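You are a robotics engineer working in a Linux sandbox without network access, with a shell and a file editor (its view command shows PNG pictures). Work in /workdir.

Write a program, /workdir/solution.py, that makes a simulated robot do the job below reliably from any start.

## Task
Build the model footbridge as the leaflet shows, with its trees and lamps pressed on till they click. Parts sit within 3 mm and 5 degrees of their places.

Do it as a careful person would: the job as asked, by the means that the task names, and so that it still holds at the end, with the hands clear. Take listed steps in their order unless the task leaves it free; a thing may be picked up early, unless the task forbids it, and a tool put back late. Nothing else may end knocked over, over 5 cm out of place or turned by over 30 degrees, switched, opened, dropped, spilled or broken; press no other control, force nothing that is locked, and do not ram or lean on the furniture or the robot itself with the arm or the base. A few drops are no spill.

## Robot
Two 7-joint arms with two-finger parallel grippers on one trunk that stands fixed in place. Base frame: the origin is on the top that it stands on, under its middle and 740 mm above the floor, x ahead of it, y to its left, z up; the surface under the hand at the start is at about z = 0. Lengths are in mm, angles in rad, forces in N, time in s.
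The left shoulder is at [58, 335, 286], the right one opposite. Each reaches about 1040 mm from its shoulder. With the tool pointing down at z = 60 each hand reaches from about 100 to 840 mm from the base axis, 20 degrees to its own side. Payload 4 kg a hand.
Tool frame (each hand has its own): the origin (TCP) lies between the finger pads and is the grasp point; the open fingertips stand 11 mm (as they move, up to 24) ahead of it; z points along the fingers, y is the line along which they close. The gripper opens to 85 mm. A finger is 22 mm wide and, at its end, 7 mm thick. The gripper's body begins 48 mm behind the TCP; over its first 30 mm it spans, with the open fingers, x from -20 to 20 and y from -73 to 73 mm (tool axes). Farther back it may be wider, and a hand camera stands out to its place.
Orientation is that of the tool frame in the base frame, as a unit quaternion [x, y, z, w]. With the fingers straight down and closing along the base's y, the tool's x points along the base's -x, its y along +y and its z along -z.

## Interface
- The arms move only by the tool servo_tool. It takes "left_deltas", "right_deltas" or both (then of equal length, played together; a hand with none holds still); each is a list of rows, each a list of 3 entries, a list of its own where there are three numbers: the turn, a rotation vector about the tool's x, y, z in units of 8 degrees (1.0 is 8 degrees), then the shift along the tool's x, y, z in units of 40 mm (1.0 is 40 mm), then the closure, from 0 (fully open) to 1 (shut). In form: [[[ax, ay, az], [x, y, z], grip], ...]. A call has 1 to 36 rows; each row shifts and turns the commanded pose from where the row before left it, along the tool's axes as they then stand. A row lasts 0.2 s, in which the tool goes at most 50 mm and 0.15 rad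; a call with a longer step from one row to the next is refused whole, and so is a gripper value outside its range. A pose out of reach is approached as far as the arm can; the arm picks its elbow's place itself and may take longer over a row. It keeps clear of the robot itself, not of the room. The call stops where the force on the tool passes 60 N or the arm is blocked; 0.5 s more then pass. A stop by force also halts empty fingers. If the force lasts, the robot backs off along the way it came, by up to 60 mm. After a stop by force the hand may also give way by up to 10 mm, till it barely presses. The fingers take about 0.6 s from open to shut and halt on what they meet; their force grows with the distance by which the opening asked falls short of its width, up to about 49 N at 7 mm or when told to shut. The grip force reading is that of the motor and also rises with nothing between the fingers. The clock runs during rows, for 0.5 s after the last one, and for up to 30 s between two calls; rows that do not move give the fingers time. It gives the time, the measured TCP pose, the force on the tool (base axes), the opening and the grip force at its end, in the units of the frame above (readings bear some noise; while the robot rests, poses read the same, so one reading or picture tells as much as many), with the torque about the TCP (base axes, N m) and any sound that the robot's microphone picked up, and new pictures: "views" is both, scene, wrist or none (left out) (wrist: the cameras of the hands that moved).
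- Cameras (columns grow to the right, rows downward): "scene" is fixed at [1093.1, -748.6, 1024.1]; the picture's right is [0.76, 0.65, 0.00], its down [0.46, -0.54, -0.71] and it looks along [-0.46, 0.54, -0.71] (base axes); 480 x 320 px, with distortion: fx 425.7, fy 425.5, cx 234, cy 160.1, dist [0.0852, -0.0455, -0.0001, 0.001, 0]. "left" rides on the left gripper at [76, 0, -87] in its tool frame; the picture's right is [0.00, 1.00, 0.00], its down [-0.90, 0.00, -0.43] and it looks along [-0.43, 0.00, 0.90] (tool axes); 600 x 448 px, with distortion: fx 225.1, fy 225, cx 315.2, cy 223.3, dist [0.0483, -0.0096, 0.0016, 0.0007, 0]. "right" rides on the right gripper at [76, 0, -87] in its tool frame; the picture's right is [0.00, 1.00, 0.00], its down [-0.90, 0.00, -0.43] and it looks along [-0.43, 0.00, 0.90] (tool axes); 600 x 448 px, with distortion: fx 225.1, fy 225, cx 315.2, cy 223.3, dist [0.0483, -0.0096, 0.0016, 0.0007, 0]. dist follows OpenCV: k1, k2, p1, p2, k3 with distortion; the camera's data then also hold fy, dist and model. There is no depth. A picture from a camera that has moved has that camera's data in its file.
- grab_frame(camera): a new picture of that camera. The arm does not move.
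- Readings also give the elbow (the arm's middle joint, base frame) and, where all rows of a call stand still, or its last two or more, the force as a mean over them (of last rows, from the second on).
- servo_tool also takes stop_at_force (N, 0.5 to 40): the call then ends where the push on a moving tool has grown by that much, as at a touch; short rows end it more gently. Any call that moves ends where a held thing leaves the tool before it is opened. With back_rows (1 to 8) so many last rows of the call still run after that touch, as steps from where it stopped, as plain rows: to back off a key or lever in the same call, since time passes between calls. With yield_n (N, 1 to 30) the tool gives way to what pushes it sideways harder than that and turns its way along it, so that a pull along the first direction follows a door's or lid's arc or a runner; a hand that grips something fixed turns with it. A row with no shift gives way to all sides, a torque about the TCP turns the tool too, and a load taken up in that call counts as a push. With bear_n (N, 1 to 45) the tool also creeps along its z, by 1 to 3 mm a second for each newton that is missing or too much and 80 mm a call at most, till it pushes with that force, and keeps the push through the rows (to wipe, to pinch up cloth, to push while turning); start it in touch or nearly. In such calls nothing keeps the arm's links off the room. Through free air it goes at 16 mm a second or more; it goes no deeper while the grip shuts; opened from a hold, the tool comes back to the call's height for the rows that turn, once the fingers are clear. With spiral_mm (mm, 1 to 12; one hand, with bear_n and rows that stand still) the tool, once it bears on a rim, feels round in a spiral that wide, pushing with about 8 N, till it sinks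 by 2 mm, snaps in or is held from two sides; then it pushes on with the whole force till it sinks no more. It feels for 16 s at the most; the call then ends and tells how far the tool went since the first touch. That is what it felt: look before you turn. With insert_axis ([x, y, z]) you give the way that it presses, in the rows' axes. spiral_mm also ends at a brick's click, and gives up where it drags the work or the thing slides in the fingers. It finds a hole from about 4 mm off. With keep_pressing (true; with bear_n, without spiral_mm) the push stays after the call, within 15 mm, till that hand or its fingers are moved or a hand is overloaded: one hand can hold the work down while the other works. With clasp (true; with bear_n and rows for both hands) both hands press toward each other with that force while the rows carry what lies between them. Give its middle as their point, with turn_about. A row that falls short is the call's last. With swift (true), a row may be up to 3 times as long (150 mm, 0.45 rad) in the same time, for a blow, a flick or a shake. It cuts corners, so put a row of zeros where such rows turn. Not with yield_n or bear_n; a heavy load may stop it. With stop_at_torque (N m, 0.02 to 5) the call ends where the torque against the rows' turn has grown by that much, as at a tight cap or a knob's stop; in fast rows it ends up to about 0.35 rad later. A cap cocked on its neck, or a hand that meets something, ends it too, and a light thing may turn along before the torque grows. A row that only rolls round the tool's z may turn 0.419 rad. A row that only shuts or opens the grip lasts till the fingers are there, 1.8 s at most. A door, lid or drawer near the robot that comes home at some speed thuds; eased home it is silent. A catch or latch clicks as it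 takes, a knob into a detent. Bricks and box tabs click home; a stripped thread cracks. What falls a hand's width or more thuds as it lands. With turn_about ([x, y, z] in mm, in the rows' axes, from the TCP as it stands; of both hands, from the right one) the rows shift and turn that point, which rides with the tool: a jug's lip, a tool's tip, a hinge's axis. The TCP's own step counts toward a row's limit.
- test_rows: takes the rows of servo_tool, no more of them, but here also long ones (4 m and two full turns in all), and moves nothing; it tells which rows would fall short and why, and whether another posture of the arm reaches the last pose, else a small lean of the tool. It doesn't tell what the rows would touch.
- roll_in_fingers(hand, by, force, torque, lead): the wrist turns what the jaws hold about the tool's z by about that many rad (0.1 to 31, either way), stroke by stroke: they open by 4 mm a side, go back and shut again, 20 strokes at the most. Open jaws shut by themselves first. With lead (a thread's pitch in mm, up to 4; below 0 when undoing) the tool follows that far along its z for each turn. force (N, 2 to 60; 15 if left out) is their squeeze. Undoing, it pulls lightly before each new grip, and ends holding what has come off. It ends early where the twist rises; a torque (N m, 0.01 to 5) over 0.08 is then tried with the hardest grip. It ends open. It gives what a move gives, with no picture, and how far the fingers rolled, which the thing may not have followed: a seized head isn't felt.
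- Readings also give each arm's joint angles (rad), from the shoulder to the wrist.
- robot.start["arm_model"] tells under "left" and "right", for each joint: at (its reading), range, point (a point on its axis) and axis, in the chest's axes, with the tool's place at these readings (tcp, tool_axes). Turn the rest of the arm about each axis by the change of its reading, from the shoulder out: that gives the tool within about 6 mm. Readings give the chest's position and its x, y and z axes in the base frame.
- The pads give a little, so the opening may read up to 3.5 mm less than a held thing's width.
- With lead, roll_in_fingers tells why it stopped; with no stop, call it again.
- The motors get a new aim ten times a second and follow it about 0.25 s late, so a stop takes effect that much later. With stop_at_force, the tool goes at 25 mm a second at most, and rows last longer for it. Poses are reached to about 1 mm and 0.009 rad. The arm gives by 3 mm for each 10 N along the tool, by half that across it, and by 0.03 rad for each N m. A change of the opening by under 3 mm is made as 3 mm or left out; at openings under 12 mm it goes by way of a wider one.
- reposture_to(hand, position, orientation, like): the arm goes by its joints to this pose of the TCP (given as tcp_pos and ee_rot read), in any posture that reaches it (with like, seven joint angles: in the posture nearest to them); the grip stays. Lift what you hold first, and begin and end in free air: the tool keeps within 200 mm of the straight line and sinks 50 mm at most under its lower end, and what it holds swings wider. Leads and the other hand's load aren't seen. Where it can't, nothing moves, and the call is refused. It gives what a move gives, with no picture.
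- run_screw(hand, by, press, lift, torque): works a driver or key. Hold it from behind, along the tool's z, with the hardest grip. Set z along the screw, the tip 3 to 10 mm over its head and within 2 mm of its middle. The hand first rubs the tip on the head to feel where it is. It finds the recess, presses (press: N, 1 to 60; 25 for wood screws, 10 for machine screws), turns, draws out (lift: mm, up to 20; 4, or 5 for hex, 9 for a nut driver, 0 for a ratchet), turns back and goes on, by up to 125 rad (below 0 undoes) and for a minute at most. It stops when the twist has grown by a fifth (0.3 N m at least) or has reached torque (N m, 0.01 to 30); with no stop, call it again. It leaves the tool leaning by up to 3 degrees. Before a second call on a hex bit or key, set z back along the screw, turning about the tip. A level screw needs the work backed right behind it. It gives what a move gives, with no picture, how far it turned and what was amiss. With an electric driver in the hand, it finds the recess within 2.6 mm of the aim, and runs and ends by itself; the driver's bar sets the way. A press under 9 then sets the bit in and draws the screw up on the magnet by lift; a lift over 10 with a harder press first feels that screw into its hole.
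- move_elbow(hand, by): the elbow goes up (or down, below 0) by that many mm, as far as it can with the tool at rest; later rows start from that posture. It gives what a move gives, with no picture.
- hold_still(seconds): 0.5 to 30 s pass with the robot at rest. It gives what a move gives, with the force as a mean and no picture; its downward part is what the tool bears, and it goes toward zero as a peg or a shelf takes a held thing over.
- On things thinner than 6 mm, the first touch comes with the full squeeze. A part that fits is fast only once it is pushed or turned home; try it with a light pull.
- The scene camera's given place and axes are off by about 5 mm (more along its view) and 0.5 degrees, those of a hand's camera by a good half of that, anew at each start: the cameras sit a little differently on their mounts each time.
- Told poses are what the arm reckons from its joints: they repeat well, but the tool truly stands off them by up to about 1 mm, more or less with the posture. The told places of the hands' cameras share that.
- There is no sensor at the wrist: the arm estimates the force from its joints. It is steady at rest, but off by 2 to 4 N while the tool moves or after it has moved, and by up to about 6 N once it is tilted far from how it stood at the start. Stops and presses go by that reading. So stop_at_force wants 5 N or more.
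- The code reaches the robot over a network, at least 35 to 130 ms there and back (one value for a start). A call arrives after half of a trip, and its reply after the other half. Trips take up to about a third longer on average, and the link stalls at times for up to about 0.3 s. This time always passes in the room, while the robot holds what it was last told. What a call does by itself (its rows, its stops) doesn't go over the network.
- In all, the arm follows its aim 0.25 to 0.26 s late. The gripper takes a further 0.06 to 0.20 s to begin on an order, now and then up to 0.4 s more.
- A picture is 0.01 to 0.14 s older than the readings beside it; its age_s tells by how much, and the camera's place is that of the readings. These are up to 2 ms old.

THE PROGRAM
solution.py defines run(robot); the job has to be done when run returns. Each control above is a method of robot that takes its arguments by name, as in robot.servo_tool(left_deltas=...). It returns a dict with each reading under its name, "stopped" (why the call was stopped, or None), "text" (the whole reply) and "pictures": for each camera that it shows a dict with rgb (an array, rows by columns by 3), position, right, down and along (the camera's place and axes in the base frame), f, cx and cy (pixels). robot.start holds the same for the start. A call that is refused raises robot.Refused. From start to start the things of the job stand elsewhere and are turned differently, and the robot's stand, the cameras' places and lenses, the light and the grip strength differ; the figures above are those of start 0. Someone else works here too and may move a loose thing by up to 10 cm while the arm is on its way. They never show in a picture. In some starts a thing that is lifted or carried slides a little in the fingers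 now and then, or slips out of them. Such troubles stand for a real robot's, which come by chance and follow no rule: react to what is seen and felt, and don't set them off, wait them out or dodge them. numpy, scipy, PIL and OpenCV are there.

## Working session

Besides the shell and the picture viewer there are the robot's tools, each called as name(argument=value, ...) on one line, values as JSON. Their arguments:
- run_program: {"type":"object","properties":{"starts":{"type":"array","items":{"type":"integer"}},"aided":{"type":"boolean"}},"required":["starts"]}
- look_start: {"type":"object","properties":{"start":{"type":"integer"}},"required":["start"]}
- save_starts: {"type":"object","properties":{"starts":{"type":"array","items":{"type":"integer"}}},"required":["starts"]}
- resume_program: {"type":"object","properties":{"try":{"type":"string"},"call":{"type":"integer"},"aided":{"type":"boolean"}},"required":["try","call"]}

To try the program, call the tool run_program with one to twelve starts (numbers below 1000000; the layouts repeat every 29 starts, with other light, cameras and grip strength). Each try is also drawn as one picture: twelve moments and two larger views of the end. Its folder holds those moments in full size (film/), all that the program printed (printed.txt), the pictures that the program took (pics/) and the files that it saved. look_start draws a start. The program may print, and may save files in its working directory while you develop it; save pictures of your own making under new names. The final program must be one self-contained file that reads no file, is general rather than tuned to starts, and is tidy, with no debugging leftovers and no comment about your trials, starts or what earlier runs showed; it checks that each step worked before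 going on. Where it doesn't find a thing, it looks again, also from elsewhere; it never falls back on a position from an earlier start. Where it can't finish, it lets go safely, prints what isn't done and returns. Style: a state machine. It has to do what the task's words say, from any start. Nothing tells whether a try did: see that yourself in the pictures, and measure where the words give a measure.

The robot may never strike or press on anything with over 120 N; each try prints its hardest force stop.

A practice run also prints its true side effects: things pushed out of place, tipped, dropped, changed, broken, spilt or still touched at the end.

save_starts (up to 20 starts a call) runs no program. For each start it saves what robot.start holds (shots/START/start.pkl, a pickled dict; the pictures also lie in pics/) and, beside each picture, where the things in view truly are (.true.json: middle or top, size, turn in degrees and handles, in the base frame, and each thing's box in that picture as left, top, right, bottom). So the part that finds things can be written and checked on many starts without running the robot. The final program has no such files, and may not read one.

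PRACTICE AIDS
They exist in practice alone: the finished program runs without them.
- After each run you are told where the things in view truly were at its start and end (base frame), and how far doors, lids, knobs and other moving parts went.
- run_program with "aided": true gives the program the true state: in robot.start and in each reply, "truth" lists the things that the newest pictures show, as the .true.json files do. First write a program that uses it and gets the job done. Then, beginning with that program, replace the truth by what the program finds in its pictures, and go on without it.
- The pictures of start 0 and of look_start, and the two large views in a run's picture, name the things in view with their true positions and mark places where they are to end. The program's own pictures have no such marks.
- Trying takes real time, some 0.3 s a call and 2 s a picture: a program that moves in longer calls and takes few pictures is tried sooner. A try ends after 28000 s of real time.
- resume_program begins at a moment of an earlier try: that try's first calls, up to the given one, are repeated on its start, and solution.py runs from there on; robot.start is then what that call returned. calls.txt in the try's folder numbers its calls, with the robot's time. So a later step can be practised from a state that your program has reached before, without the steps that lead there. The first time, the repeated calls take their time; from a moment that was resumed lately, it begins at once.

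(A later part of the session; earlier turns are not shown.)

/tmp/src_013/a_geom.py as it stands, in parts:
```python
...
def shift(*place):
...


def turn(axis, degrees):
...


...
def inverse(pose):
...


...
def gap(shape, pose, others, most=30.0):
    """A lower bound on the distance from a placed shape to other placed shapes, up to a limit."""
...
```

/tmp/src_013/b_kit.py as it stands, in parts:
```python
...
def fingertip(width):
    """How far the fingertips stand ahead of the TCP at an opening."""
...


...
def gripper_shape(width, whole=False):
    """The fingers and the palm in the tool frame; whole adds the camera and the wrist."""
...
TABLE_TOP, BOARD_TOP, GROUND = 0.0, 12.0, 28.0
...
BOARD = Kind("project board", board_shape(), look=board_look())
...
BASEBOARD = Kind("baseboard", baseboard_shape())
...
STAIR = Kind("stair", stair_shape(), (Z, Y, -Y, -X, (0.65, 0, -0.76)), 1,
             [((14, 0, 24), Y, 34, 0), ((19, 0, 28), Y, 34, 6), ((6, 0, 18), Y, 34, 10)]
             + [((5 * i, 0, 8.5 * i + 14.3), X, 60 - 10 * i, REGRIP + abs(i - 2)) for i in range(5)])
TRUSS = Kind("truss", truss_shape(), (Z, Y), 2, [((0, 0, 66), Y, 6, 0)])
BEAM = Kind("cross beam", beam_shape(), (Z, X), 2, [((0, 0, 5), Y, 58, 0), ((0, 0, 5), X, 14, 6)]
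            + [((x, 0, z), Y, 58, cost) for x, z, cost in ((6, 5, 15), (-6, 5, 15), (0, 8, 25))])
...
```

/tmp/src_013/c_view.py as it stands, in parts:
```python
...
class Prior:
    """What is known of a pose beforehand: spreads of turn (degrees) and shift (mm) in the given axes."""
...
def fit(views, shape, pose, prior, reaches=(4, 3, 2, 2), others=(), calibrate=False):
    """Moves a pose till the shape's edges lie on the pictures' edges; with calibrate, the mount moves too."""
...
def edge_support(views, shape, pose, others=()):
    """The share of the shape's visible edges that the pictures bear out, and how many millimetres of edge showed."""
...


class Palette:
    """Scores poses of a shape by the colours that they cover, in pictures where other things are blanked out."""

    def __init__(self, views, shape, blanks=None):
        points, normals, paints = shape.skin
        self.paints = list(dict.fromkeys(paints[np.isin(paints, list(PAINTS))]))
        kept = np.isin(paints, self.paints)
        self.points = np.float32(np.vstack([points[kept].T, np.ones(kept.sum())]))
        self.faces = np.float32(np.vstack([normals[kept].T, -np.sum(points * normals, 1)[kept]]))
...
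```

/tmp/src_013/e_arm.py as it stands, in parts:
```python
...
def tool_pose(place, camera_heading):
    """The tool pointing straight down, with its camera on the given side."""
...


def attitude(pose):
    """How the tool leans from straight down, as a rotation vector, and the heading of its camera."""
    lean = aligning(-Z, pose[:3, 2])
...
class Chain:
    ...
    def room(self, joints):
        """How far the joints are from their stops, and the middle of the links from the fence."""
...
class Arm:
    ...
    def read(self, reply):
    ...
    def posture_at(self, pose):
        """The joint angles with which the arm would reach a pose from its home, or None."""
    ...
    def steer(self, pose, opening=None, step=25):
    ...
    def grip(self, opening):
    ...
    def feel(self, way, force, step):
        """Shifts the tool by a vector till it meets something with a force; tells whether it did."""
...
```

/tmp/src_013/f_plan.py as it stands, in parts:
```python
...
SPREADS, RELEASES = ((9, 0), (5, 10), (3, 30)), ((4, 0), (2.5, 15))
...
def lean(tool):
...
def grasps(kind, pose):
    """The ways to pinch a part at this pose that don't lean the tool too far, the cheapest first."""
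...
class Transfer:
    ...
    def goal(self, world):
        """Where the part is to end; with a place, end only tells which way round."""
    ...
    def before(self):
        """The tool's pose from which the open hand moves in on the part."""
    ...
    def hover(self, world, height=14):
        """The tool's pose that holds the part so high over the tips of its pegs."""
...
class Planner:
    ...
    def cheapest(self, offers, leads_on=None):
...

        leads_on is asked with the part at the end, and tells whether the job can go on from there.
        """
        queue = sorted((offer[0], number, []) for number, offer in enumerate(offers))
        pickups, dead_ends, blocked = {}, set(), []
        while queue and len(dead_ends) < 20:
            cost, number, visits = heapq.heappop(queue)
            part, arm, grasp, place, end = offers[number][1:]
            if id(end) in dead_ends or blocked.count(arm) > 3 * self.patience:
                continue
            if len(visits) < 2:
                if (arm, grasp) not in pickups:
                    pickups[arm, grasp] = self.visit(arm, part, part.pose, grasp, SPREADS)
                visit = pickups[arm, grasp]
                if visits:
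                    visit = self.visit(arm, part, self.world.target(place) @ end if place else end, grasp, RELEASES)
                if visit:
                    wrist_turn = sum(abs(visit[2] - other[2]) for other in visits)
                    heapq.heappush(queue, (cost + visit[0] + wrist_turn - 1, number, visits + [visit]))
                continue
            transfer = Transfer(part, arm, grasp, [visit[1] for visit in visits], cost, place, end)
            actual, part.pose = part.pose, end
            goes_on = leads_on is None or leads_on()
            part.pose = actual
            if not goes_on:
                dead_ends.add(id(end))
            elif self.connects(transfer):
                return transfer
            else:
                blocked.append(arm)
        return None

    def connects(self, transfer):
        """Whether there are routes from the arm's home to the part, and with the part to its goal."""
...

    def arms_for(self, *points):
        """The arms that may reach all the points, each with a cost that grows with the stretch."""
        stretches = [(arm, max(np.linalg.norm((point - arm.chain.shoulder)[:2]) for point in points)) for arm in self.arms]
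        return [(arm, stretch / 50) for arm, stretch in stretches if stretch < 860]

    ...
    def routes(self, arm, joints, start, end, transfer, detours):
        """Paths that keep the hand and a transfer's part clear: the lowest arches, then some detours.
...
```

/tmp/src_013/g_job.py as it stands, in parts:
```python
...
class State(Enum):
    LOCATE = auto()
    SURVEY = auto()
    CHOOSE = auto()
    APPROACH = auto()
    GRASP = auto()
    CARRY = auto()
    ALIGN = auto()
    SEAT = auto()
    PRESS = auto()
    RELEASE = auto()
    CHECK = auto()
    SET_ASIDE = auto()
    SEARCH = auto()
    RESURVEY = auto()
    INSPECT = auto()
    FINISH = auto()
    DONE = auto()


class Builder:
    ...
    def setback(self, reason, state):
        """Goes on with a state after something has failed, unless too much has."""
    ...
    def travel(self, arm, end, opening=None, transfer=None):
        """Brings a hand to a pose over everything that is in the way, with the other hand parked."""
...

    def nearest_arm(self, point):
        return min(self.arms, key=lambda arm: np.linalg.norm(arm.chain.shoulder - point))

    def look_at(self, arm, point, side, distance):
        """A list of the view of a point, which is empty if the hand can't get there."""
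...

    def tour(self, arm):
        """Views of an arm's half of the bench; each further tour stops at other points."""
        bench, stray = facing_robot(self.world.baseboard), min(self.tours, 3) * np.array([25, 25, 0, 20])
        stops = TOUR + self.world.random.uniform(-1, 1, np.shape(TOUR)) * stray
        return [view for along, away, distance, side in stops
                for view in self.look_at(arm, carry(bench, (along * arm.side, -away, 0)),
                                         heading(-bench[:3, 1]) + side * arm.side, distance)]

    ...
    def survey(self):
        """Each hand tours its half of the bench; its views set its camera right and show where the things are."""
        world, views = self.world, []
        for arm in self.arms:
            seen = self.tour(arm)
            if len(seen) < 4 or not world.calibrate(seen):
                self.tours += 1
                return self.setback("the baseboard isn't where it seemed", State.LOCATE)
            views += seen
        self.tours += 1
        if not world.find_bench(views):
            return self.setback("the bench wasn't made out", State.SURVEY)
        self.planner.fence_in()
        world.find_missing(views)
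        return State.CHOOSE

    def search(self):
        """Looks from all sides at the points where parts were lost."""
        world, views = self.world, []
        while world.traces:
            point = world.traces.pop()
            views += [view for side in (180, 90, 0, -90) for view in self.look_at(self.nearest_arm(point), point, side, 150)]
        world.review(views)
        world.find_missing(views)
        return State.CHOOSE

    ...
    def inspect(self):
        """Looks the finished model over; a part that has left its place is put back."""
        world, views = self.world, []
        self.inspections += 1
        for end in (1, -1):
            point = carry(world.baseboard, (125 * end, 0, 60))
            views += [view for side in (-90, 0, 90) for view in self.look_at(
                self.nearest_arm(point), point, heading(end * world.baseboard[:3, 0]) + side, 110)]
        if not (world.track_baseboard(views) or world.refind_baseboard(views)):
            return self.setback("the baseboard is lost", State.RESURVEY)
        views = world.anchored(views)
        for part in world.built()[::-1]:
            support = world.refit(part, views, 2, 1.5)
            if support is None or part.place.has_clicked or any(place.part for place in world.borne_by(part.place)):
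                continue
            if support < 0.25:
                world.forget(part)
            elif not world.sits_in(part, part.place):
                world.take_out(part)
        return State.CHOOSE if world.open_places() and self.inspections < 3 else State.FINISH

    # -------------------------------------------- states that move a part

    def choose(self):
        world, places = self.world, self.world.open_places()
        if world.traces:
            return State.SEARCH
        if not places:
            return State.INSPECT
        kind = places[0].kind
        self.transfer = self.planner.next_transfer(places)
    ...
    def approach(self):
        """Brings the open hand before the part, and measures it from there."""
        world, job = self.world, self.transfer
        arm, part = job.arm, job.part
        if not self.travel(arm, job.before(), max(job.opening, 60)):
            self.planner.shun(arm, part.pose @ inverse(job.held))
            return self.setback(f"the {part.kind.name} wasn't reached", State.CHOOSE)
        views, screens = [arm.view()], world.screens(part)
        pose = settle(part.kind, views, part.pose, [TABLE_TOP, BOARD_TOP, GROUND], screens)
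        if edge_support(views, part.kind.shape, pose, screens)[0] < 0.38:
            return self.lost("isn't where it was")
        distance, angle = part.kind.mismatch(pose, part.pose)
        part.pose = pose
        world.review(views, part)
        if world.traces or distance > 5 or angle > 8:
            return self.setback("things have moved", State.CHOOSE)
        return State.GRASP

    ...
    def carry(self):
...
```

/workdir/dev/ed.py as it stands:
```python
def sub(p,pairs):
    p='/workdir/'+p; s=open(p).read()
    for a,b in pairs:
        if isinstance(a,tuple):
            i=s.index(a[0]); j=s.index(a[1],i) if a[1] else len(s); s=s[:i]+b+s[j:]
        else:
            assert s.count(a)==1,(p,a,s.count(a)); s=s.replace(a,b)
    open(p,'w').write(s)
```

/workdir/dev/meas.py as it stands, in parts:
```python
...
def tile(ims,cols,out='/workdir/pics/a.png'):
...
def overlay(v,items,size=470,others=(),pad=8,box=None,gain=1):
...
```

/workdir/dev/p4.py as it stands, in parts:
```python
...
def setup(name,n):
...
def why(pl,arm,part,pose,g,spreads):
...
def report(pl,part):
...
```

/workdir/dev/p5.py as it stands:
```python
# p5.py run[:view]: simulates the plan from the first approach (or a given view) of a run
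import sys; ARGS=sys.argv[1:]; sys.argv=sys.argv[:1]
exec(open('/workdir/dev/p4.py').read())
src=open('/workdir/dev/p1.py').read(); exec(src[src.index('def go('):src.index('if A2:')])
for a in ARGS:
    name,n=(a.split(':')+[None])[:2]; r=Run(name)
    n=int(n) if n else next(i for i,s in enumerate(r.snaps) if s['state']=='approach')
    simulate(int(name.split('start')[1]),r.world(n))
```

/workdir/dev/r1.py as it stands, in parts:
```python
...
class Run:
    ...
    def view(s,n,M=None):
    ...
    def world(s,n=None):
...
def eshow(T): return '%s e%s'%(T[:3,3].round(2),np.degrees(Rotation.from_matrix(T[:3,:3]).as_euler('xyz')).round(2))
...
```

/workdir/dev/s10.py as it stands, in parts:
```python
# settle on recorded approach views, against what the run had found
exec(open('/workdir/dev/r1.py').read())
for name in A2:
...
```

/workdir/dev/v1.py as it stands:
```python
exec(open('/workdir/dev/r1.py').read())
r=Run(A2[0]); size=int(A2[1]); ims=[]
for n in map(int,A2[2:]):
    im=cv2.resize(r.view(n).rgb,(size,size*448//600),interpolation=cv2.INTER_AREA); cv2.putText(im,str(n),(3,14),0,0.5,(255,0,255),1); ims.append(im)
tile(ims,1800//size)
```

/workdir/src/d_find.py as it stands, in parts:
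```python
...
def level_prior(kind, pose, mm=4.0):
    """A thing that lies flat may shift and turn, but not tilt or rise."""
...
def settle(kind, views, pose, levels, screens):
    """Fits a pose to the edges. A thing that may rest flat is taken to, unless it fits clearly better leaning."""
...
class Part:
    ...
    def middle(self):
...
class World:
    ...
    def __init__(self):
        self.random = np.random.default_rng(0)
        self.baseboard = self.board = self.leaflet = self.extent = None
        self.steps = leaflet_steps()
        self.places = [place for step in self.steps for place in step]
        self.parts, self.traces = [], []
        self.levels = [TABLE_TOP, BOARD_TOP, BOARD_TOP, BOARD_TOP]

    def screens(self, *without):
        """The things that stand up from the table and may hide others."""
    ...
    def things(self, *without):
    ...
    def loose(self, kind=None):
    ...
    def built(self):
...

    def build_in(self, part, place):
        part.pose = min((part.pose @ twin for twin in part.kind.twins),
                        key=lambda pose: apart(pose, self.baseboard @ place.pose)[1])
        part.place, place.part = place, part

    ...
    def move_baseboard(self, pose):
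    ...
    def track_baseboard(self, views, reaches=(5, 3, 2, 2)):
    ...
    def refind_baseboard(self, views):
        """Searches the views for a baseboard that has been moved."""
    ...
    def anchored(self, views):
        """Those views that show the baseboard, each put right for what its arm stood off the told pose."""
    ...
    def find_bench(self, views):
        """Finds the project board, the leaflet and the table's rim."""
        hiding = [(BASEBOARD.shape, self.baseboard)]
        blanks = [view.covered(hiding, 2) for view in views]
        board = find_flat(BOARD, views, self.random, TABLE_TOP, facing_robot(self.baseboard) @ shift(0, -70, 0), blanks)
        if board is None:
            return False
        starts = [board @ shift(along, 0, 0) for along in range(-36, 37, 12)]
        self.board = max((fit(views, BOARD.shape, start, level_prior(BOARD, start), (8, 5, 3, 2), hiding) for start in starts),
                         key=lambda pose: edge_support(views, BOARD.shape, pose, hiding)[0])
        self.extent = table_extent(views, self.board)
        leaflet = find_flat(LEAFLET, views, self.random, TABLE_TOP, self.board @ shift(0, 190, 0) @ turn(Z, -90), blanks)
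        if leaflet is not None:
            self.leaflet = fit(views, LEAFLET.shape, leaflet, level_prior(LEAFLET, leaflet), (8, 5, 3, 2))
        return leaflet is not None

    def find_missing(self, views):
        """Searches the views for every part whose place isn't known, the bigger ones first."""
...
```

View /workdir/pics/a.png

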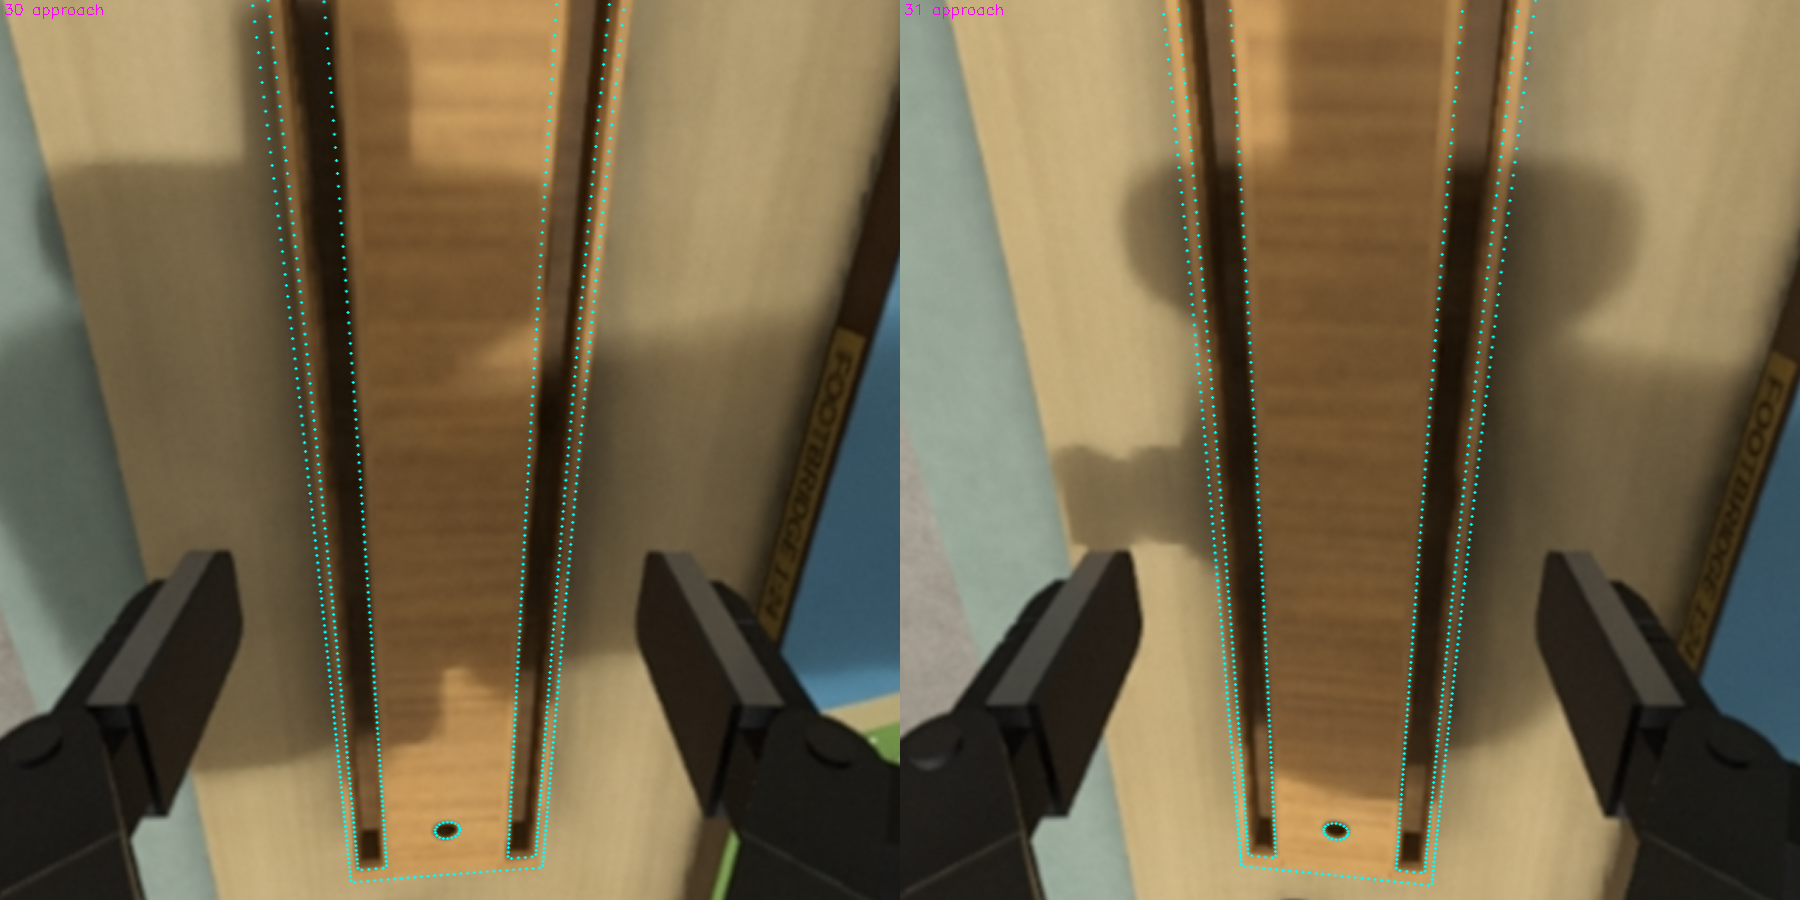

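```bash
cd /workdir; python3 - <<'E'
exec(open('/workdir/dev/ed.py').read())
sub('src/c_view.py',[('class Palette:','''def best_borne_out(views, shape, poses, others):
    return max(poses, key=lambda pose: edge_support(views, shape, pose, others)[0])


class Palette:''')])
sub('src/d_find.py',[(('        self.board = max((fit(','        self.extent'),'''        fits = [fit(views, BOARD.shape, start, level_prior(BOARD, start), (8, 5, 3, 2), hiding) for start in starts]
        self.board = best_borne_out(views, BOARD.shape, fits, hiding)
''')])
sub('src/g_job.py',[('''        pose = settle(part.kind, views, part.pose, [TABLE_TOP, BOARD_TOP, GROUND], screens)
''','''        starts = [shift(aside * arm.tool[:3, 1]) @ part.pose for aside in (0, -2, 2)]
        fits = [settle(part.kind, views, start, [TABLE_TOP, BOARD_TOP, GROUND], screens) for start in starts]
        pose = best_borne_out(views, part.kind.shape, fits, screens)
''')])
E
dev/lg.sh 013_start33 "^PRESS" 8 22 1;  dev/lg.sh 013_start33 "^PRESS" 3 14 2; grep -n -A40 "^INSPECT" runs/013_start33/log.txt | grep "view\|baseboard" | cut -c1-100
```

```text
ALIGN
 slide: best 0.85 held 0.85 [0.12 0 -0.06] r[0.04 -0.09 -0] 
 hold: from planned [0.25 0.18 -0.75] r[0.3 0.06 -0.18] s 0.75
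 baseboard [412.3 -19.6 27.9] e[0 -0.1 89.9] s 0.71 564
 t512.0 l tcp[359 140.7 108.1] w29.9 g42 F[2 -0 1] off [-0.14 0.44 12.96] 0.32 
SEAT
 t514.9 l tcp[359.5 140.8 96.4] w29.9 g42 F[0 0 2] off [-0.06 -0.07 1.26] 0.32 row12: touch 
PRESS
 t517.4 l tcp[359.4 140.3 96.3] w29.9 g42 F[0 0 2] off [-0.56 0.03 1.16] 0.32 row10: touch 
 t520.9 l tcp[357.9 140.6 93.7] w29.9 g42 F[-4 0 -1] off [-0.45 1.15 -1.43] 0.67 row15: touch {'heard': 'snap'}
RELEASE
 t522.2 l tcp[359.4 140.6 94.8] w38.5 g0 F[-0 -0 -1] 
 t524.4 l tcp[359.5 140.8 158.8] w38.5 g0 F[1 -1 -2] 
 t525.8 l tcp[359.5 140.7 158.7] w60.5 g0 F[1 -0 -2] 
CHECK
 baseboard [411.8 -19.8 27.5] e[-0.1 0.1 90.1] s 0.70 609
 refit tree [159.9 53.3 -0.5] e[-1.1 -0.4 0] s 0.78
CHOOSE
 plan tree [544 351 18] left place [533 -17.8 12] e[0 0 90.1] cost 113 width 30 open 48/38 lean 54/45 cam -116/90 tcp in part [12.55 -0 67.55]
APPROACH
 t532.1 l tcp[573.2 410.2 54.7] w60.5 g0 F[0 1 2] 
 settle: change 2.5 0.8 s 0.79 308
GRASP
 t533.4 l tcp[568.1 412.1 56.7] w48.4 g0 F[0 1 0] 
 t536.6 l tcp[551.9 374.4 26.8] w48.4 g0 F[-1 2 1] 
 t537.7 l tcp[551.9 374.2 26.8] w33.2 g0 F[-1 2 1] 
 t539.1 l tcp[551.9 374.2 26.8] w29.9 g42 F[-2 2 2] 
 t584.0 r tcp[359.2 -180.8 106.9] w29.7 g42 F[1 -0 1] off [-0.32 -0.21 12.58] 0.29 
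SEAT
 t586.9 r tcp[359.2 -180.1 94.5] w29.7 g42 F[1 1 3] off [0.37 -0.17 0.18] 0.29 row12: touch 
PRESS
 t589.2 r tcp[357.8 -180.5 92.8] w29.9 g42 F[-3 3 3] off [-0.12 0.77 -1.52] 0.25 row9: touch {'heard': 'snap'}
RELEASE
 t590.6 r tcp[358.8 -179.5 92.8] w38.5 g0 F[0 1 3] 
 t592.7 r tcp[359.4 -180.2 157.7] w38.5 g0 F[0 2 0] 
 t594.1 r tcp[359.4 -180.2 157.7] w60.5 g0 F[0 2 0] 
CHECK
 baseboard [411.9 -20 27.1] e[-0.3 0.2 90] s 0.78 897
 refit tree [-160.4 53.5 -0.5] e[-1 -0.1 0] s 0.81
CHOOSE
 plan lamp [625 160 54] left place 12 cost 10 width 16 open 34/24 lean 0/0 cam -90/-90 tcp in part [0 0 89.45]
APPROACH
 t599.2 r tcp[405.9 -515.5 329.5] w85.1 g0 F[0 2 1] 
 t603.4 l tcp[625 160.3 137.9] w60.5 g0 F[1 -2 1] 
625-  view 88 left
627-  view 89 left
630-  view 90 left
633-  view 91 right
636-  view 92 right
638-  view 93 right
639-  baseboard [411.7 -20.4  26.8] e[-0.9  0.  90. ] support 0.75 6246
640-  baseboard [411.5 -20.5  27. ] e[-0.4 -0.  90. ] support 0.68 933
641-  baseboard [412.1 -20.5  27. ] e[-0.2  0.  90. ] support 0.77 1137
642-  baseboard [411.9 -20.3  27. ] e[-0.3 -0.1 90. ] support 0.76 1035
643-  baseboard [411.6 -20.6  27.1] e[-0.2 -0.1 90.1] support 0.78 969
644-  baseboard [411.8 -20.3  27. ] e[-0.2 -0.1 90. ] support 0.76 1164
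645-  baseboard [411.4 -20.5  27.1] e[-0.2  0.1 90. ] support 0.69 1014
```

```bash
cd /workdir; ls runs/013_start33/film | head -20; cat > /tmp/a.py <<'E'
import sys; sys.argv=sys.argv[:1]
exec(open('/workdir/dev/r1.py').read())
r=Run('013_start33'); w=r.world(88); vs=[r.view(n) for n in range(88,94)]; ims=[]
B=w.baseboard
for i in range(2): B=fit(vs,BASEBOARD.shape,B,Prior(B,3,3),(3,2,2),w.screens())
print(eshow(B)); w.move_baseboard(B)
for p in w.built():
    if p.kind in (BEAM,TRUSS):
        sc=w.screens(p); fits=[]
        for dy in (-3,-1.5,0,1.5,3):
            s=B@(shift(0,dy,0) if p.kind is BEAM else shift(0,0,42)@turn(X,-dy*0.75)@shift(0,0,-42))@inverse(B)@p.pose
            fits.append(fit(vs,p.kind.shape,s,Prior(s,2,1.5,about=p.kind.shape.middle),(3,2,2),sc))
        p.pose=best_borne_out(vs,p.kind.shape,fits,sc); print(p.kind.name,eshow(inverse(B)@p.pose),'%.2f'%edge_support(vs,p.kind.shape,p.pose,sc)[0])
for v in (vs[0],vs[1],vs[2]):
    ims.append(overlay(v,[(p.kind.shape,p.pose) for p in w.built() if p.kind is BEAM]+[(BASEBOARD.shape,B)],600,box=(315,200,200)))
tile(ims,3)
E
python3 /tmp/a.py
```

```text
00_0s.png
01_19s.png
02_53s.png
03_103s.png
04_131s.png
05_163s.png
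06_223s.png
07_277s.png
08_348s.png
09_437s.png
10_578s.png
11_706s.png
[411.63 -20.4   26.75] e[-1.2   0.04 90.  ]
truss [-0.05 21.78 40.44] e[-2.7   0.03 -0.07] 0.65
truss [  0.6  -22.83  40.49] e[-2.89 -0.03 -0.07] 0.69
cross beam [ -0.05   2.96 116.7 ] e[0.08 0.1  0.65] 0.79
cross beam [ 70.     3.43 116.59] e[-0.09  0.42  0.93] 0.76
cross beam [-69.57   3.1  116.82] e[0.37 0.38 0.94] 0.75
```

View /workdir/pics/a.png

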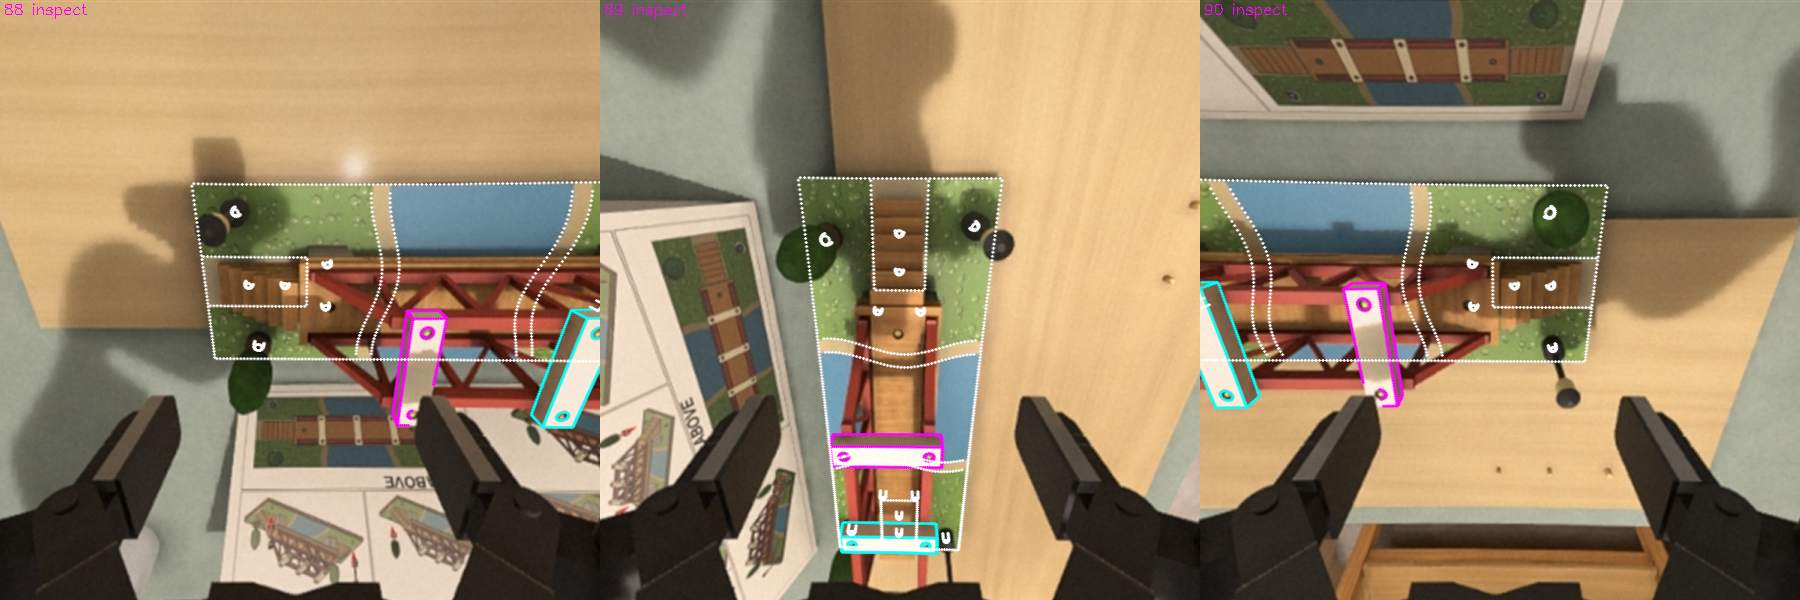

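```bash
cd /workdir; python3 - <<'E'
exec(open('/workdir/dev/ed.py').read())
sub('src/d_find.py',[('''    def build_in(self, part, place):''','''    def way_onto_board(self):
        """The shift that brings the baseboard fully onto the project board, as far as there is room for it."""
        corners = carry(inverse(self.board) @ self.baseboard, BASEBOARD.shape.corners)
        beyond = np.clip(corners, (-400, -160, -50), (400, 160, 50)) - corners
        way = self.board[:3, :3] @ np.clip(beyond.max(0) + beyond.min(0), -32, 32)
        return next((share * way for share in (1, 0.8, 0.6)
                     if gap(BASEBOARD.shape, shift(share * way) @ self.baseboard, self.things(), 4) > 3), 0 * way)

    def sway(self, views):
        """How far leaning trusses carry the cross beams to one side."""
        asides = []
        for beam in [part for part in self.built() if part.kind is BEAM]:
            starts, screens = [shift(aside * self.baseboard[:3, 1]) @ beam.pose for aside in (0, -3, 3)], self.screens(beam)
            fits = [fit(views, BEAM.shape, start, Prior(start, 1, 1), (3, 2, 2), screens) for start in starts]
            asides.append((inverse(self.baseboard) @ best_borne_out(views, BEAM.shape, fits, screens))[1, 3])
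        return abs(np.median(asides))

    def build_in(self, part, place):''')])
sub('src/g_job.py',[('''    CHOOSE = auto()
''','''    STEADY = auto()
    CHOOSE = auto()
'''),('''    INSPECT = auto()
''','''    INSPECT = auto()
    TRUE_UP = auto()
'''),
('''        world.find_missing(views)
        return State.CHOOSE

    def search''','''        world.find_missing(views)
        return State.STEADY

    def search'''),
('''    def tour(self, arm):''','''    def pinch(self, point, width, way):
        """Closes a hand across the baseboard with its fingertips at a point of it, draws that along a vector and lets go.

        Gives a list of the view from there afterward, which is empty if no hand can get there.
        """
        world, hand = self.world, gripper_shape(width + 16, True)
        for arm, side in itertools.product(self.nearest_arms(carry(world.baseboard, point)), (0, 180)):
            over = tool_pose(point + (fingertip(width) + 30) * Z, side)
            if (gap(hand, shift(0, 0, -30) @ world.baseboard @ over, world.things(), 3) > 2
                    and self.travel(arm, world.baseboard @ over, width + 16) and world.track_baseboard([arm.view()])):
                arm.steer(world.baseboard @ over)
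                if not arm.feel(-30 * Z, 7, 4):
                    arm.grip(width - 3)
                    start = arm.tool
                    arm.feel(way, 12, 3)
                    arm.grip(width + 16)
                    world.move_baseboard(shift((arm.tool - start)[:3, 3]) @ world.baseboard)
                arm.steer(shift(0, 0, 90) @ arm.aim)
                return [arm.view()]
        return []

    def tour(self, arm):'''),
('''    def nearest_arm(self, point):
        return min(self.arms, key''','''    def nearest_arms(self, point):
        return sorted(self.arms, key'''),
('self.look_at(self.nearest_arm(point), point, side, 150)','self.look_at(self.nearest_arms(point)[0], point, side, 150)'),
('                self.nearest_arm(point), point,','                self.nearest_arms(point)[0], point,'),
('''        views = world.anchored(views)
        for part in world.built()[::-1]:''','''        views = world.anchored(views)
        if world.sway(views) > 2 and self.inspections < 3:
            return State.TRUE_UP
        for part in world.built()[::-1]:'''),
('self.inspections < 3 else State.FINISH','self.inspections < 4 else State.FINISH'),
('''    # -------------------------------------------- states that move a part
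''','''    # -------------------------------------------- states that set the model right

    def steady(self):
        """Draws a baseboard that hangs over the project board's rim back onto it, by the pegs of a pier."""
        world = self.world
        for end in (1, -1):
            way = world.way_onto_board()
            views = self.pinch((105 * end, 0, 2.5), 40, way) if np.linalg.norm(way) > 8 else []
            if views and not (world.track_baseboard(views, (10, 6, 4, 3, 2, 2)) or world.refind_baseboard(views)):
                return self.setback("the baseboard is lost", State.RESURVEY)
        return State.CHOOSE

    def true_up(self):
        """Stands leaning trusses upright, by closing the fingers on the middle cross beam where it belongs."""
        self.pinch((0, 0, 118), 58, 0 * Z)
        return State.INSPECT

    # -------------------------------------------- states that move a part
''')])
E
cat > /tmp/a.py <<'E'
exec(open('/workdir/dev/r1.py').read())
for name in A2:
    r=Run(name); ns=[n for n,s in enumerate(r.snaps) if s['state']=='inspect']
    if not ns: continue
    w=r.world(ns[0]); vs=[r.view(n) for n in ns[:6]]; w.track_baseboard(vs); vs=w.anchored(vs); w0=r.world(22)
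    print(name,len(vs),'sway %.1f'%w.sway(vs),w0.way_onto_board().round(),end=' | ')
E
python3 /tmp/a.py $(cd runs; ls -d 011_* 013_* | grep -v "start43\|start50")
```

```text
011_start1 6 sway 1.2 [0. 0. 0.] | 011_start10 6 sway 0.7 [0. 0. 0.] | 011_start17 6 sway 0.5 [0. 0. 0.] | 011_start2 6 sway 0.8 [0. 0. 0.] | 011_start3 6 sway 0.1 [0. 0. 0.] | 011_start8 6 sway 1.2 [0. 0. 0.] | 013_start12 6 sway 0.4 [0. 0. 0.] | 013_start13 6 sway 0.7 [0. 0. 0.] | 013_start15 6 sway 0.8 [0. 0. 0.] | 013_start16 6 sway 0.7 [0. 0. 0.] | 013_start27 6 sway 0.4 [0. 0. 0.] | 013_start33 6 sway 2.7 [ 0. -0.  0.] | 013_start49 6 sway 0.1 [0. 0. 0.] | 
```

```bash
cd /workdir; cat > /tmp/b.py <<'E'
import sys; sys.argv=sys.argv[:1]
exec(open('/workdir/dev/p4.py').read())
r,w,arms,pl=setup('010_start11',None)
print([(p.kind.name,p.middle.round(),p.pose[2,:3].round(1)) for p in w.loose()]); print(eshow(w.leaflet),eshow(w.board))
n=[i for i,s in enumerate(r.snaps) if s['state']=='search']; print(n[:12])
r,w,arms,pl=setup('010_start11',22); p=min(w.loose(STAIR),key=lambda p:p.middle[0]); print(eshow(p.pose)); report(pl,p)
E
python3 /tmp/b.py | cut -c1-1800; python3 dev/v1.py 010_start11 500 13 14 15
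```

```text
[('truss', array([ 626., -194.,   55.]), array([-0., -0.,  1.])), ('truss', array([ 665., -233.,   55.]), array([-0.,  0.,  1.])), ('stair', array([115.,  79.,  32.]), array([ 0.2, -0. ,  1. ])), ('stair', array([  1., 230.,  29.]), array([0. , 0.4, 0.9])), ('tree', array([201., 348.,  27.]), array([ 1.,  0., -0.])), ('tree', array([315., 350.,  27.]), array([ 1., -0., -0.])), ('cross beam', array([ 498., -235.,   17.]), array([-0.,  0.,  1.])), ('cross beam', array([654.,   7.,  17.]), array([ 0., -0.,  1.])), ('cross beam', array([704., -55.,  17.]), array([0., 0., 1.])), ('lamp', array([368., 233.,  54.]), array([-0., -0.,  1.]))]
[ 279.97 -153.83    0.01] e[-0.   -0.   50.66] [420.99  39.16  12.  ] e[ -0.   0. 135.]
[]
[  9.99 229.22   5.53] e[ 21.19  -0.21 -91.29]
stair [  1. 230.  29.] axis [-0.36  0.01  0.93]
   right (20, -75):ik (20, -60):ik (20, -45):OK (20, -30):OK (20, -15):ik (20, 0):OK (20, 15):OK (20, 30):OK (30, -75):ik (30, -60):ik (30, -45):ik (30, -30):OK (30, -15):ik (30, 0):OK (30, 15):OK (30, 30):OK (34, -45):ik/leaflet/robot (34, -30):OK (34, -15):OK (34, 0):OK (34, 15):ik (34, 30):ik (34, 45):ik (40, -75):ik (40, -60):ik (40, -45):ik (40, -30):ik/spread (40, -15):ik (40, 0):OK (40, 15):OK (40, 30):OK (50, -75):ik (50, -60):ik (50, -45):ik (50, -30):ik (50, -15):ik (50, 0):OK (50, 15):OK (50, 30):OK (60, -75):ik (60, -60):ik (60, -45):ik (60, -30):ik (60, -15):ik (60, 0):OK (60, 15):OK (60, 30):OK
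   left (20, -75):ik (20, -60):ik (20, -45):ik (20, -30):ik (20, -15):ik (20, 0):ik (20, 15):ik (20, 30):ik (30, -75):ik (30, -60):ik (30, -45):ik (30, -30):ik (30, -15):ik (30, 0):ik (30, 15):ik (30, 30):OK (34, -45):ik/leaflet/robot/floor (34, -30):OK (34, -15):ik (34, 0):ik (34, 15):ik (34, 30):ik (34, 45):ik (40, -75):ik (40, -60):ik (40, -45):ik (40, -30):ik (40, -15):ik (40, 0):ik (40, 15):ik (40, 30):OK (50, -75):ik (50, -60):ik (50, -45):ik (50, -30):ik (50, -15):ik (50, 0):ik (50, 15):ik (50, 30):OK (60, -75):ik (60, -60):ik (60, -45):ik (60, -30):ik (60, -15):ik (60, 0):ik (60, 15):ik (60, 30):ik/floor
```

look_start(start=11)

```text
t: 0.0
left_tcp_pos: [447.5, 439.7, 346.5]
left_ee_rot: [0.0, 1.0, 0.0, 0.001]
left_ft_force: [0.0, 0.0, 0.0]
left_torque: [0.0, 0.0, 0.0]
left_width: 85.1
left_gripper_force: 0.0
left_joint angles: [0.62, 0.403, 1.335, 1.513, -0.394, 1.531, -2.429]
left_elbow: [205.2, 239.2, 670.1]
right_tcp_pos: [376.2, -7.9, 284.0]
right_ee_rot: [0.0, 1.0, 0.001, 0.0]
right_ft_force: [0.0, 0.0, 0.0]
right_torque: [0.0, 0.0, 0.0]
right_width: 85.1
right_gripper_force: 0.1
right_joint angles: [0.782, 0.361, -0.012, 1.487, 0.003, 1.292, 2.346]
right_elbow: [169.0, -229.1, 680.0]
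chest position: [0.1, 0.2, 285.6]
chest axes: [[1.0, 0.0, 0.0], [0.0, 1.0, 0.0], [0.0, 0.0, 1.0]]
pictures: runs/014_start11/pics/000_scene.png, runs/014_start11/pics/000_right.png, runs/014_start11/pics/000_left.png
```

View /workdir/runs/014_start11/pics/000_scene.png

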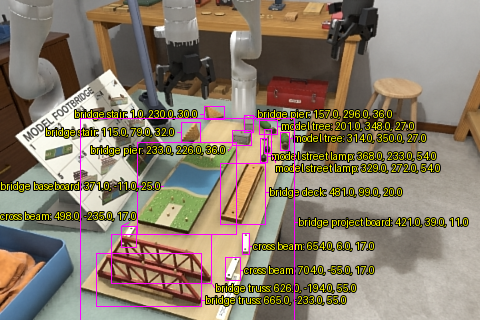

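```bash
cd /workdir; cat > /tmp/a.py <<'E'
import sys; sys.argv=sys.argv[:1]
exec(open('/workdir/dev/p4.py').read())
r=Run('013_start33'); w=r.world(22); corners = carry(inverse(w.board) @ w.baseboard, BASEBOARD.shape.corners); print(corners.min(0),corners.max(0), gap(BASEBOARD.shape,w.baseboard,w.things(),40),[ (round(gap(BASEBOARD.shape,shift(23,0,0)@w.baseboard,[t],40),1)) for t in w.things()])
r,w,arms,pl=setup('010_start11',22); p=min(w.loose(STAIR),key=lambda p:p.middle[0]); 
for arm in arms:
  for g in grasps(STAIR,p.pose):
    if why(pl,arm,p,p.pose,g,SPREADS)=='ok':
        tool=p.pose@inverse(g.held); j=arm.posture_at(tool); before=tool@shift(0,0,-g.standoff); t=time.time()
        n=sum(1 for _ in pl.routes(arm,arm.home_joints,arm.home,before,None,100)); n2=sum(1 for _ in pl.routes(arm,None,arm.home,before,None,100))
        if g.cost%1 and inverse(g.held)[2,3]%1 and abs(carry(g.held,[0,0,0])[2])<1e9: print(arm.hand,g.width,'cost %.0f lean %.0f'%(g.cost,lean(tool)),tool[:3,2].round(1),'cam %.0f'%attitude(tool)[1],j.round(1),arm.chain.room(j).round(2),n,n2,'%.0fs'%(time.time()-t),flush=True)
E
timeout 500 python3 /tmp/a.py | awk 'NR<3 || NR%3==0' | cut -c1-200
```

```text
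[-150.24   42.92    1.79] [249.8  183.09  26.9 ] -10.178164295057341 [np.float64(35.4), 40, 40, np.float64(-10.0), 40, 40, 40, 40, 40, 40, 40, 40, 40, 40, 40, 40]
right 34 cost 4 lean 21 [ 0.4 -0.  -0.9] cam 89 [-1.  -1.  -2.5  1.3 -0.3  1.  -0.1] [ 0.6  88.13] 0 1 3s
right 34 cost 7 lean 26 [ 0.4  0.2 -0.9] cam 92 [-0.9 -0.9 -2.6  1.7  0.   0.5 -0.3] [ 0.45 89.62] 0 1 2s
right 34 cost 12 lean 21 [ 0.4 -0.  -0.9] cam 89 [-0.9 -1.  -2.4  1.3 -0.3  1.  -0. ] [ 0.64 88.45] 0 2 2s
right 34 cost 13 lean 36 [ 0.3  0.5 -0.8] cam 94 [-0.8 -0.9 -2.4  1.9 -0.4  0.1  0. ] [ 0.59 89.84] 0 0 2s
right 34 cost 15 lean 26 [ 0.4  0.2 -0.9] cam -88 [-0.7 -1.1 -2.   1.7 -0.8  0.7 -2.8] [ 0.27 89.89] 0 1 2s
right 34 cost 21 lean 26 [ 0.4  0.2 -0.9] cam 92 [-0.8 -0.9 -2.5  1.7 -0.2  0.5 -0.1] [ 0.59 89.75] 0 3 2s
right 34 cost 22 lean 21 [ 0.4 -0.  -0.9] cam 89 [-0.9 -1.1 -2.4  1.3 -0.3  1.  -0. ] [ 0.65 87.91] 0 0 3s
right 34 cost 27 lean 36 [ 0.3  0.5 -0.8] cam 94 [-0.7 -0.9 -2.3  2.  -0.9  0.1  0.6] [ 0.57 89.88] 0 0 3s
right 34 cost 32 lean 26 [ 0.4  0.2 -0.9] cam 92 [-0.9 -0.9 -2.5  1.7 -0.1  0.5 -0.2] [ 0.55 89.72] 0 1 3s
right 34 cost 38 lean 26 [ 0.4  0.2 -0.9] cam 92 [-0.8 -0.9 -2.4  1.7 -0.2  0.6 -0.1] [ 0.62 89.77] 0 2 3s
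right 34 cost 39 lean 21 [ 0.4 -0.  -0.9] cam 89 [-1.  -1.  -2.4  1.3 -0.3  1.  -0.1] [ 0.61 87.82] 0 2 3s
right 34 cost 44 lean 36 [ 0.3  0.5 -0.8] cam 94 [-0.6 -1.  -2.3  2.  -1.1  0.2  0.7] [ 0.57 89.89] 0 0 3s
right 40 cost 54 lean 21 [ 0.4 -0.  -0.9] cam -1 [-0.9 -1.1 -2.3  1.3 -0.5  1.1 -1.5] [ 0.8  89.01] 0 16 3s
right 60 cost 56 lean 21 [ 0.4 -0.  -0.9] cam -1 [-0.9 -1.1 -2.2  1.3 -0.5  1.1 -1.5] [ 0.81 87.71] 0 12 3s
right 30 cost 60 lean 9 [-0.2 -0.  -1. ] cam -1 [ 1.2  0.9 -0.7  1.5  0.5  0.9 -2. ] [ 1.06 64.81] 1 1 3s
right 40 cost 63 lean 36 [ 0.6 -0.  -0.8] cam -1 [-0.7 -1.3 -2.   1.2 -0.5  1.2 -1.6] [ 0.82 89.85] 0 15 3s
right 30 cost 63 lean 21 [ 0.4 -0.  -0.9] cam -1 [-0.9 -1.  -2.4  1.3 -0.3  1.1 -1.6] [ 0.7 89.1] 0 20 3s
right 30 cost 64 lean 36 [ 0.6 -0.  -0.8] cam -1 [-0.7 -1.3 -2.   1.2 -0.5  1.2 -1.6] [ 0.8  89.86] 0 12 3s
right 20 cost 64 lean 21 [ 0.4 -0.  -0.9] cam -1 [-0.9 -1.  -2.4  1.3 -0.3  1.1 -1.6] [ 0.65 89.31] 0 22 3s
right 60 cost 65 lean 36 [ 0.6 -0.  -0.8] cam 179 [-1.  -1.1 -2.7  1.2  0.2  1.1  1.1] [ 0.38 84.55] 0 11 3s
right 20 cost 66 lean 24 [-0.4  0.  -0.9] cam -1 [ 1.1  0.9 -0.6  1.5  0.1  0.8 -1.6] [ 1.05 64.31] 1 1 3s
right 50 cost 72 lean 36 [ 0.6 -0.  -0.8] cam -1 [-0.8 -1.3 -2.1  1.2 -0.4  1.2 -1.6] [ 0.83 89.84] 0 12 3s
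right 30 cost 72 lean 36 [ 0.6 -0.  -0.8] cam 179 [-0.9 -1.1 -2.6  1.2  0.1  1.2  1.2] [ 0.46 88.47] 0 8 3s
right 20 cost 73 lean 36 [ 0.6 -0.  -0.8] cam -1 [-0.7 -1.3 -1.9  1.2 -0.5  1.3 -1.5] [ 0.77 89.88] 0 13 3s
right 40 cost 76 lean 51 [ 0.8 -0.  -0.6] cam 179 [-0.8 -1.3 -2.4  1.   0.1  1.3  1.1] [ 0.62 88.4 ] 0 6 3s
right 30 cost 77 lean 51 [ 0.8 -0.  -0.6] cam -1 [-0.6 -1.5 -1.7  1.  -0.6  1.4 -1.6] [ 0.61 89.89] 0 4 3s
right 60 cost 78 lean 51 [ 0.8 -0.  -0.6] cam -1 [-0.7 -1.5 -1.8  1.  -0.5  1.4 -1.7] [ 0.66 89.83] 0 7 3s
right 30 cost 80 lean 21 [ 0.4 -0.  -0.9] cam -1 [-0.9 -1.  -2.4  1.3 -0.3  1.1 -1.6] [ 0.68 89.09] 0 19 3s
right 20 cost 81 lean 21 [ 0.4 -0.  -0.9] cam -1 [-0.9 -1.  -2.4  1.3 -0.3  1.1 -1.6] [ 0.66 89.41] 0 20 3s
right 40 cost 84 lean 51 [ 0.8 -0.  -0.6] cam -1 [-0.7 -1.5 -1.8  1.  -0.5  1.4 -1.6] [ 0.61 89.89] 0 15 3s
right 50 cost 85 lean 51 [ 0.8 -0.  -0.6] cam 179 [-0.8 -1.3 -2.5  1.   0.1  1.3  1.1] [ 0.6  87.09] 0 3 2s
right 60 cost 86 lean 51 [ 0.8 -0.  -0.6] cam -1 [-0.7 -1.5 -1.8  1.  -0.5  1.4 -1.7] [ 0.64 89.87] 0 9 3s
right 40 cost 88 lean 36 [ 0.6 -0.  -0.8] cam -1 [-0.7 -1.3 -2.   1.2 -0.5  1.2 -1.6] [ 0.8  89.86] 0 17 3s
right 50 cost 89 lean 36 [ 0.6 -0.  -0.8] cam 179 [-1.  -1.1 -2.6  1.2  0.1  1.2  1.2] [ 0.42 86.6 ] 0 11 3s
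right 60 cost 90 lean 36 [ 0.6 -0.  -0.8] cam -1 [-0.8 -1.3 -2.1  1.2 -0.4  1.2 -1.6] [ 0.84 89.59] 0 10 3s
right 20 cost 90 lean 36 [ 0.6 -0.  -0.8] cam 179 [-0.9 -1.1 -2.6  1.2  0.1  1.2  1.2] [ 0.5  89.12] 0 9 3s
right 50 cost 102 lean 51 [ 0.8 -0.  -0.6] cam -1 [-0.7 -1.5 -1.8  1.  -0.5  1.4 -1.7] [ 0.61 89.88] 0 2 3s
right 30 cost 102 lean 51 [ 0.8 -0.  -0.6] cam 179 [-0.8 -1.3 -2.4  1.   0.1  1.3  1.2] [ 0.68 89.65] 0 5 3s
right 20 cost 103 lean 51 [ 0.8 -0.  -0.6] cam 179 [-0.8 -1.3 -2.3  1.   0.   1.4  1.2] [ 0.69 89.84] 0 2 3s
left 34 cost 21 lean 36 [ 0.3  0.5 -0.8] cam 94 [-0.3 -1.3 -1.8  2.3 -0.8  1.4 -2.5] [ 0.27 98.85] 0 2 3s
left 34 cost 38 lean 36 [ 0.3  0.5 -0.8] cam 94 [-0.2 -1.3 -1.7  2.3 -0.8  1.4 -2.5] [ 0.28 98.91] 0 2 3s
left 40 cost 76 lean 51 [ 0.8 -0.  -0.6] cam 179 [-1.1 -1.4  2.   2.3  0.9  1.6 -1. ] [ 0.26 80.99] 3 10 3s
left 50 cost 85 lean 51 [ 0.8 -0.  -0.6] cam 179 [-1.1 -1.3  2.1  2.3  0.9  1.5 -0.9] [ 0.26 97.56] 7 15 3s
left 50 cost 102 lean 51 [ 0.8 -0.  -0.6] cam 179 [-1.1 -1.3  2.1  2.3  0.9  1.5 -0.9] [ 0.26 98.19] 4 9 3s
```

```bash
cd /workdir; python3 - <<'E'
exec(open('/workdir/dev/ed.py').read())
sub('src/f_plan.py',[('''            if id(end) in dead_ends or blocked.count(arm) > 3 * self.patience:
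                continue
''','''            if id(end) in dead_ends or blocked.count(arm) > 3 * self.patience or not pickups.get((arm, grasp), True):
                continue
'''),
(('''            elif self.connects(transfer):''','    def arms_for'),'''                continue
            if not any(self.routes(arm, arm.home_joints, arm.home, transfer.before(), None, 25 * self.patience)):
                pickups[arm, grasp] = None
            elif self.can_bring(transfer):
                return transfer
            blocked.append(arm)
        return None

    def can_bring(self, transfer):
        """Whether there is a route for the held part from where it lies to its goal."""
        arm, tool = transfer.arm, transfer.part.pose @ inverse(transfer.held)
        return any(self.routes(arm, arm.posture_at(tool), tool, transfer.hover(self.world), transfer, 25 * self.patience))

''')])
E
time python3 dev/p5.py 010_start11
```

```text
11: pieR10 pie*L85(45/45) pieR10 decL16 sta*R27(2/14)[19s] staR21  NO PLAN stair [(array([  1., 230.,  29.]), 21)] cpu 200
real	3m25.622s
user	3m21.015s
sys	0m0.255s
```

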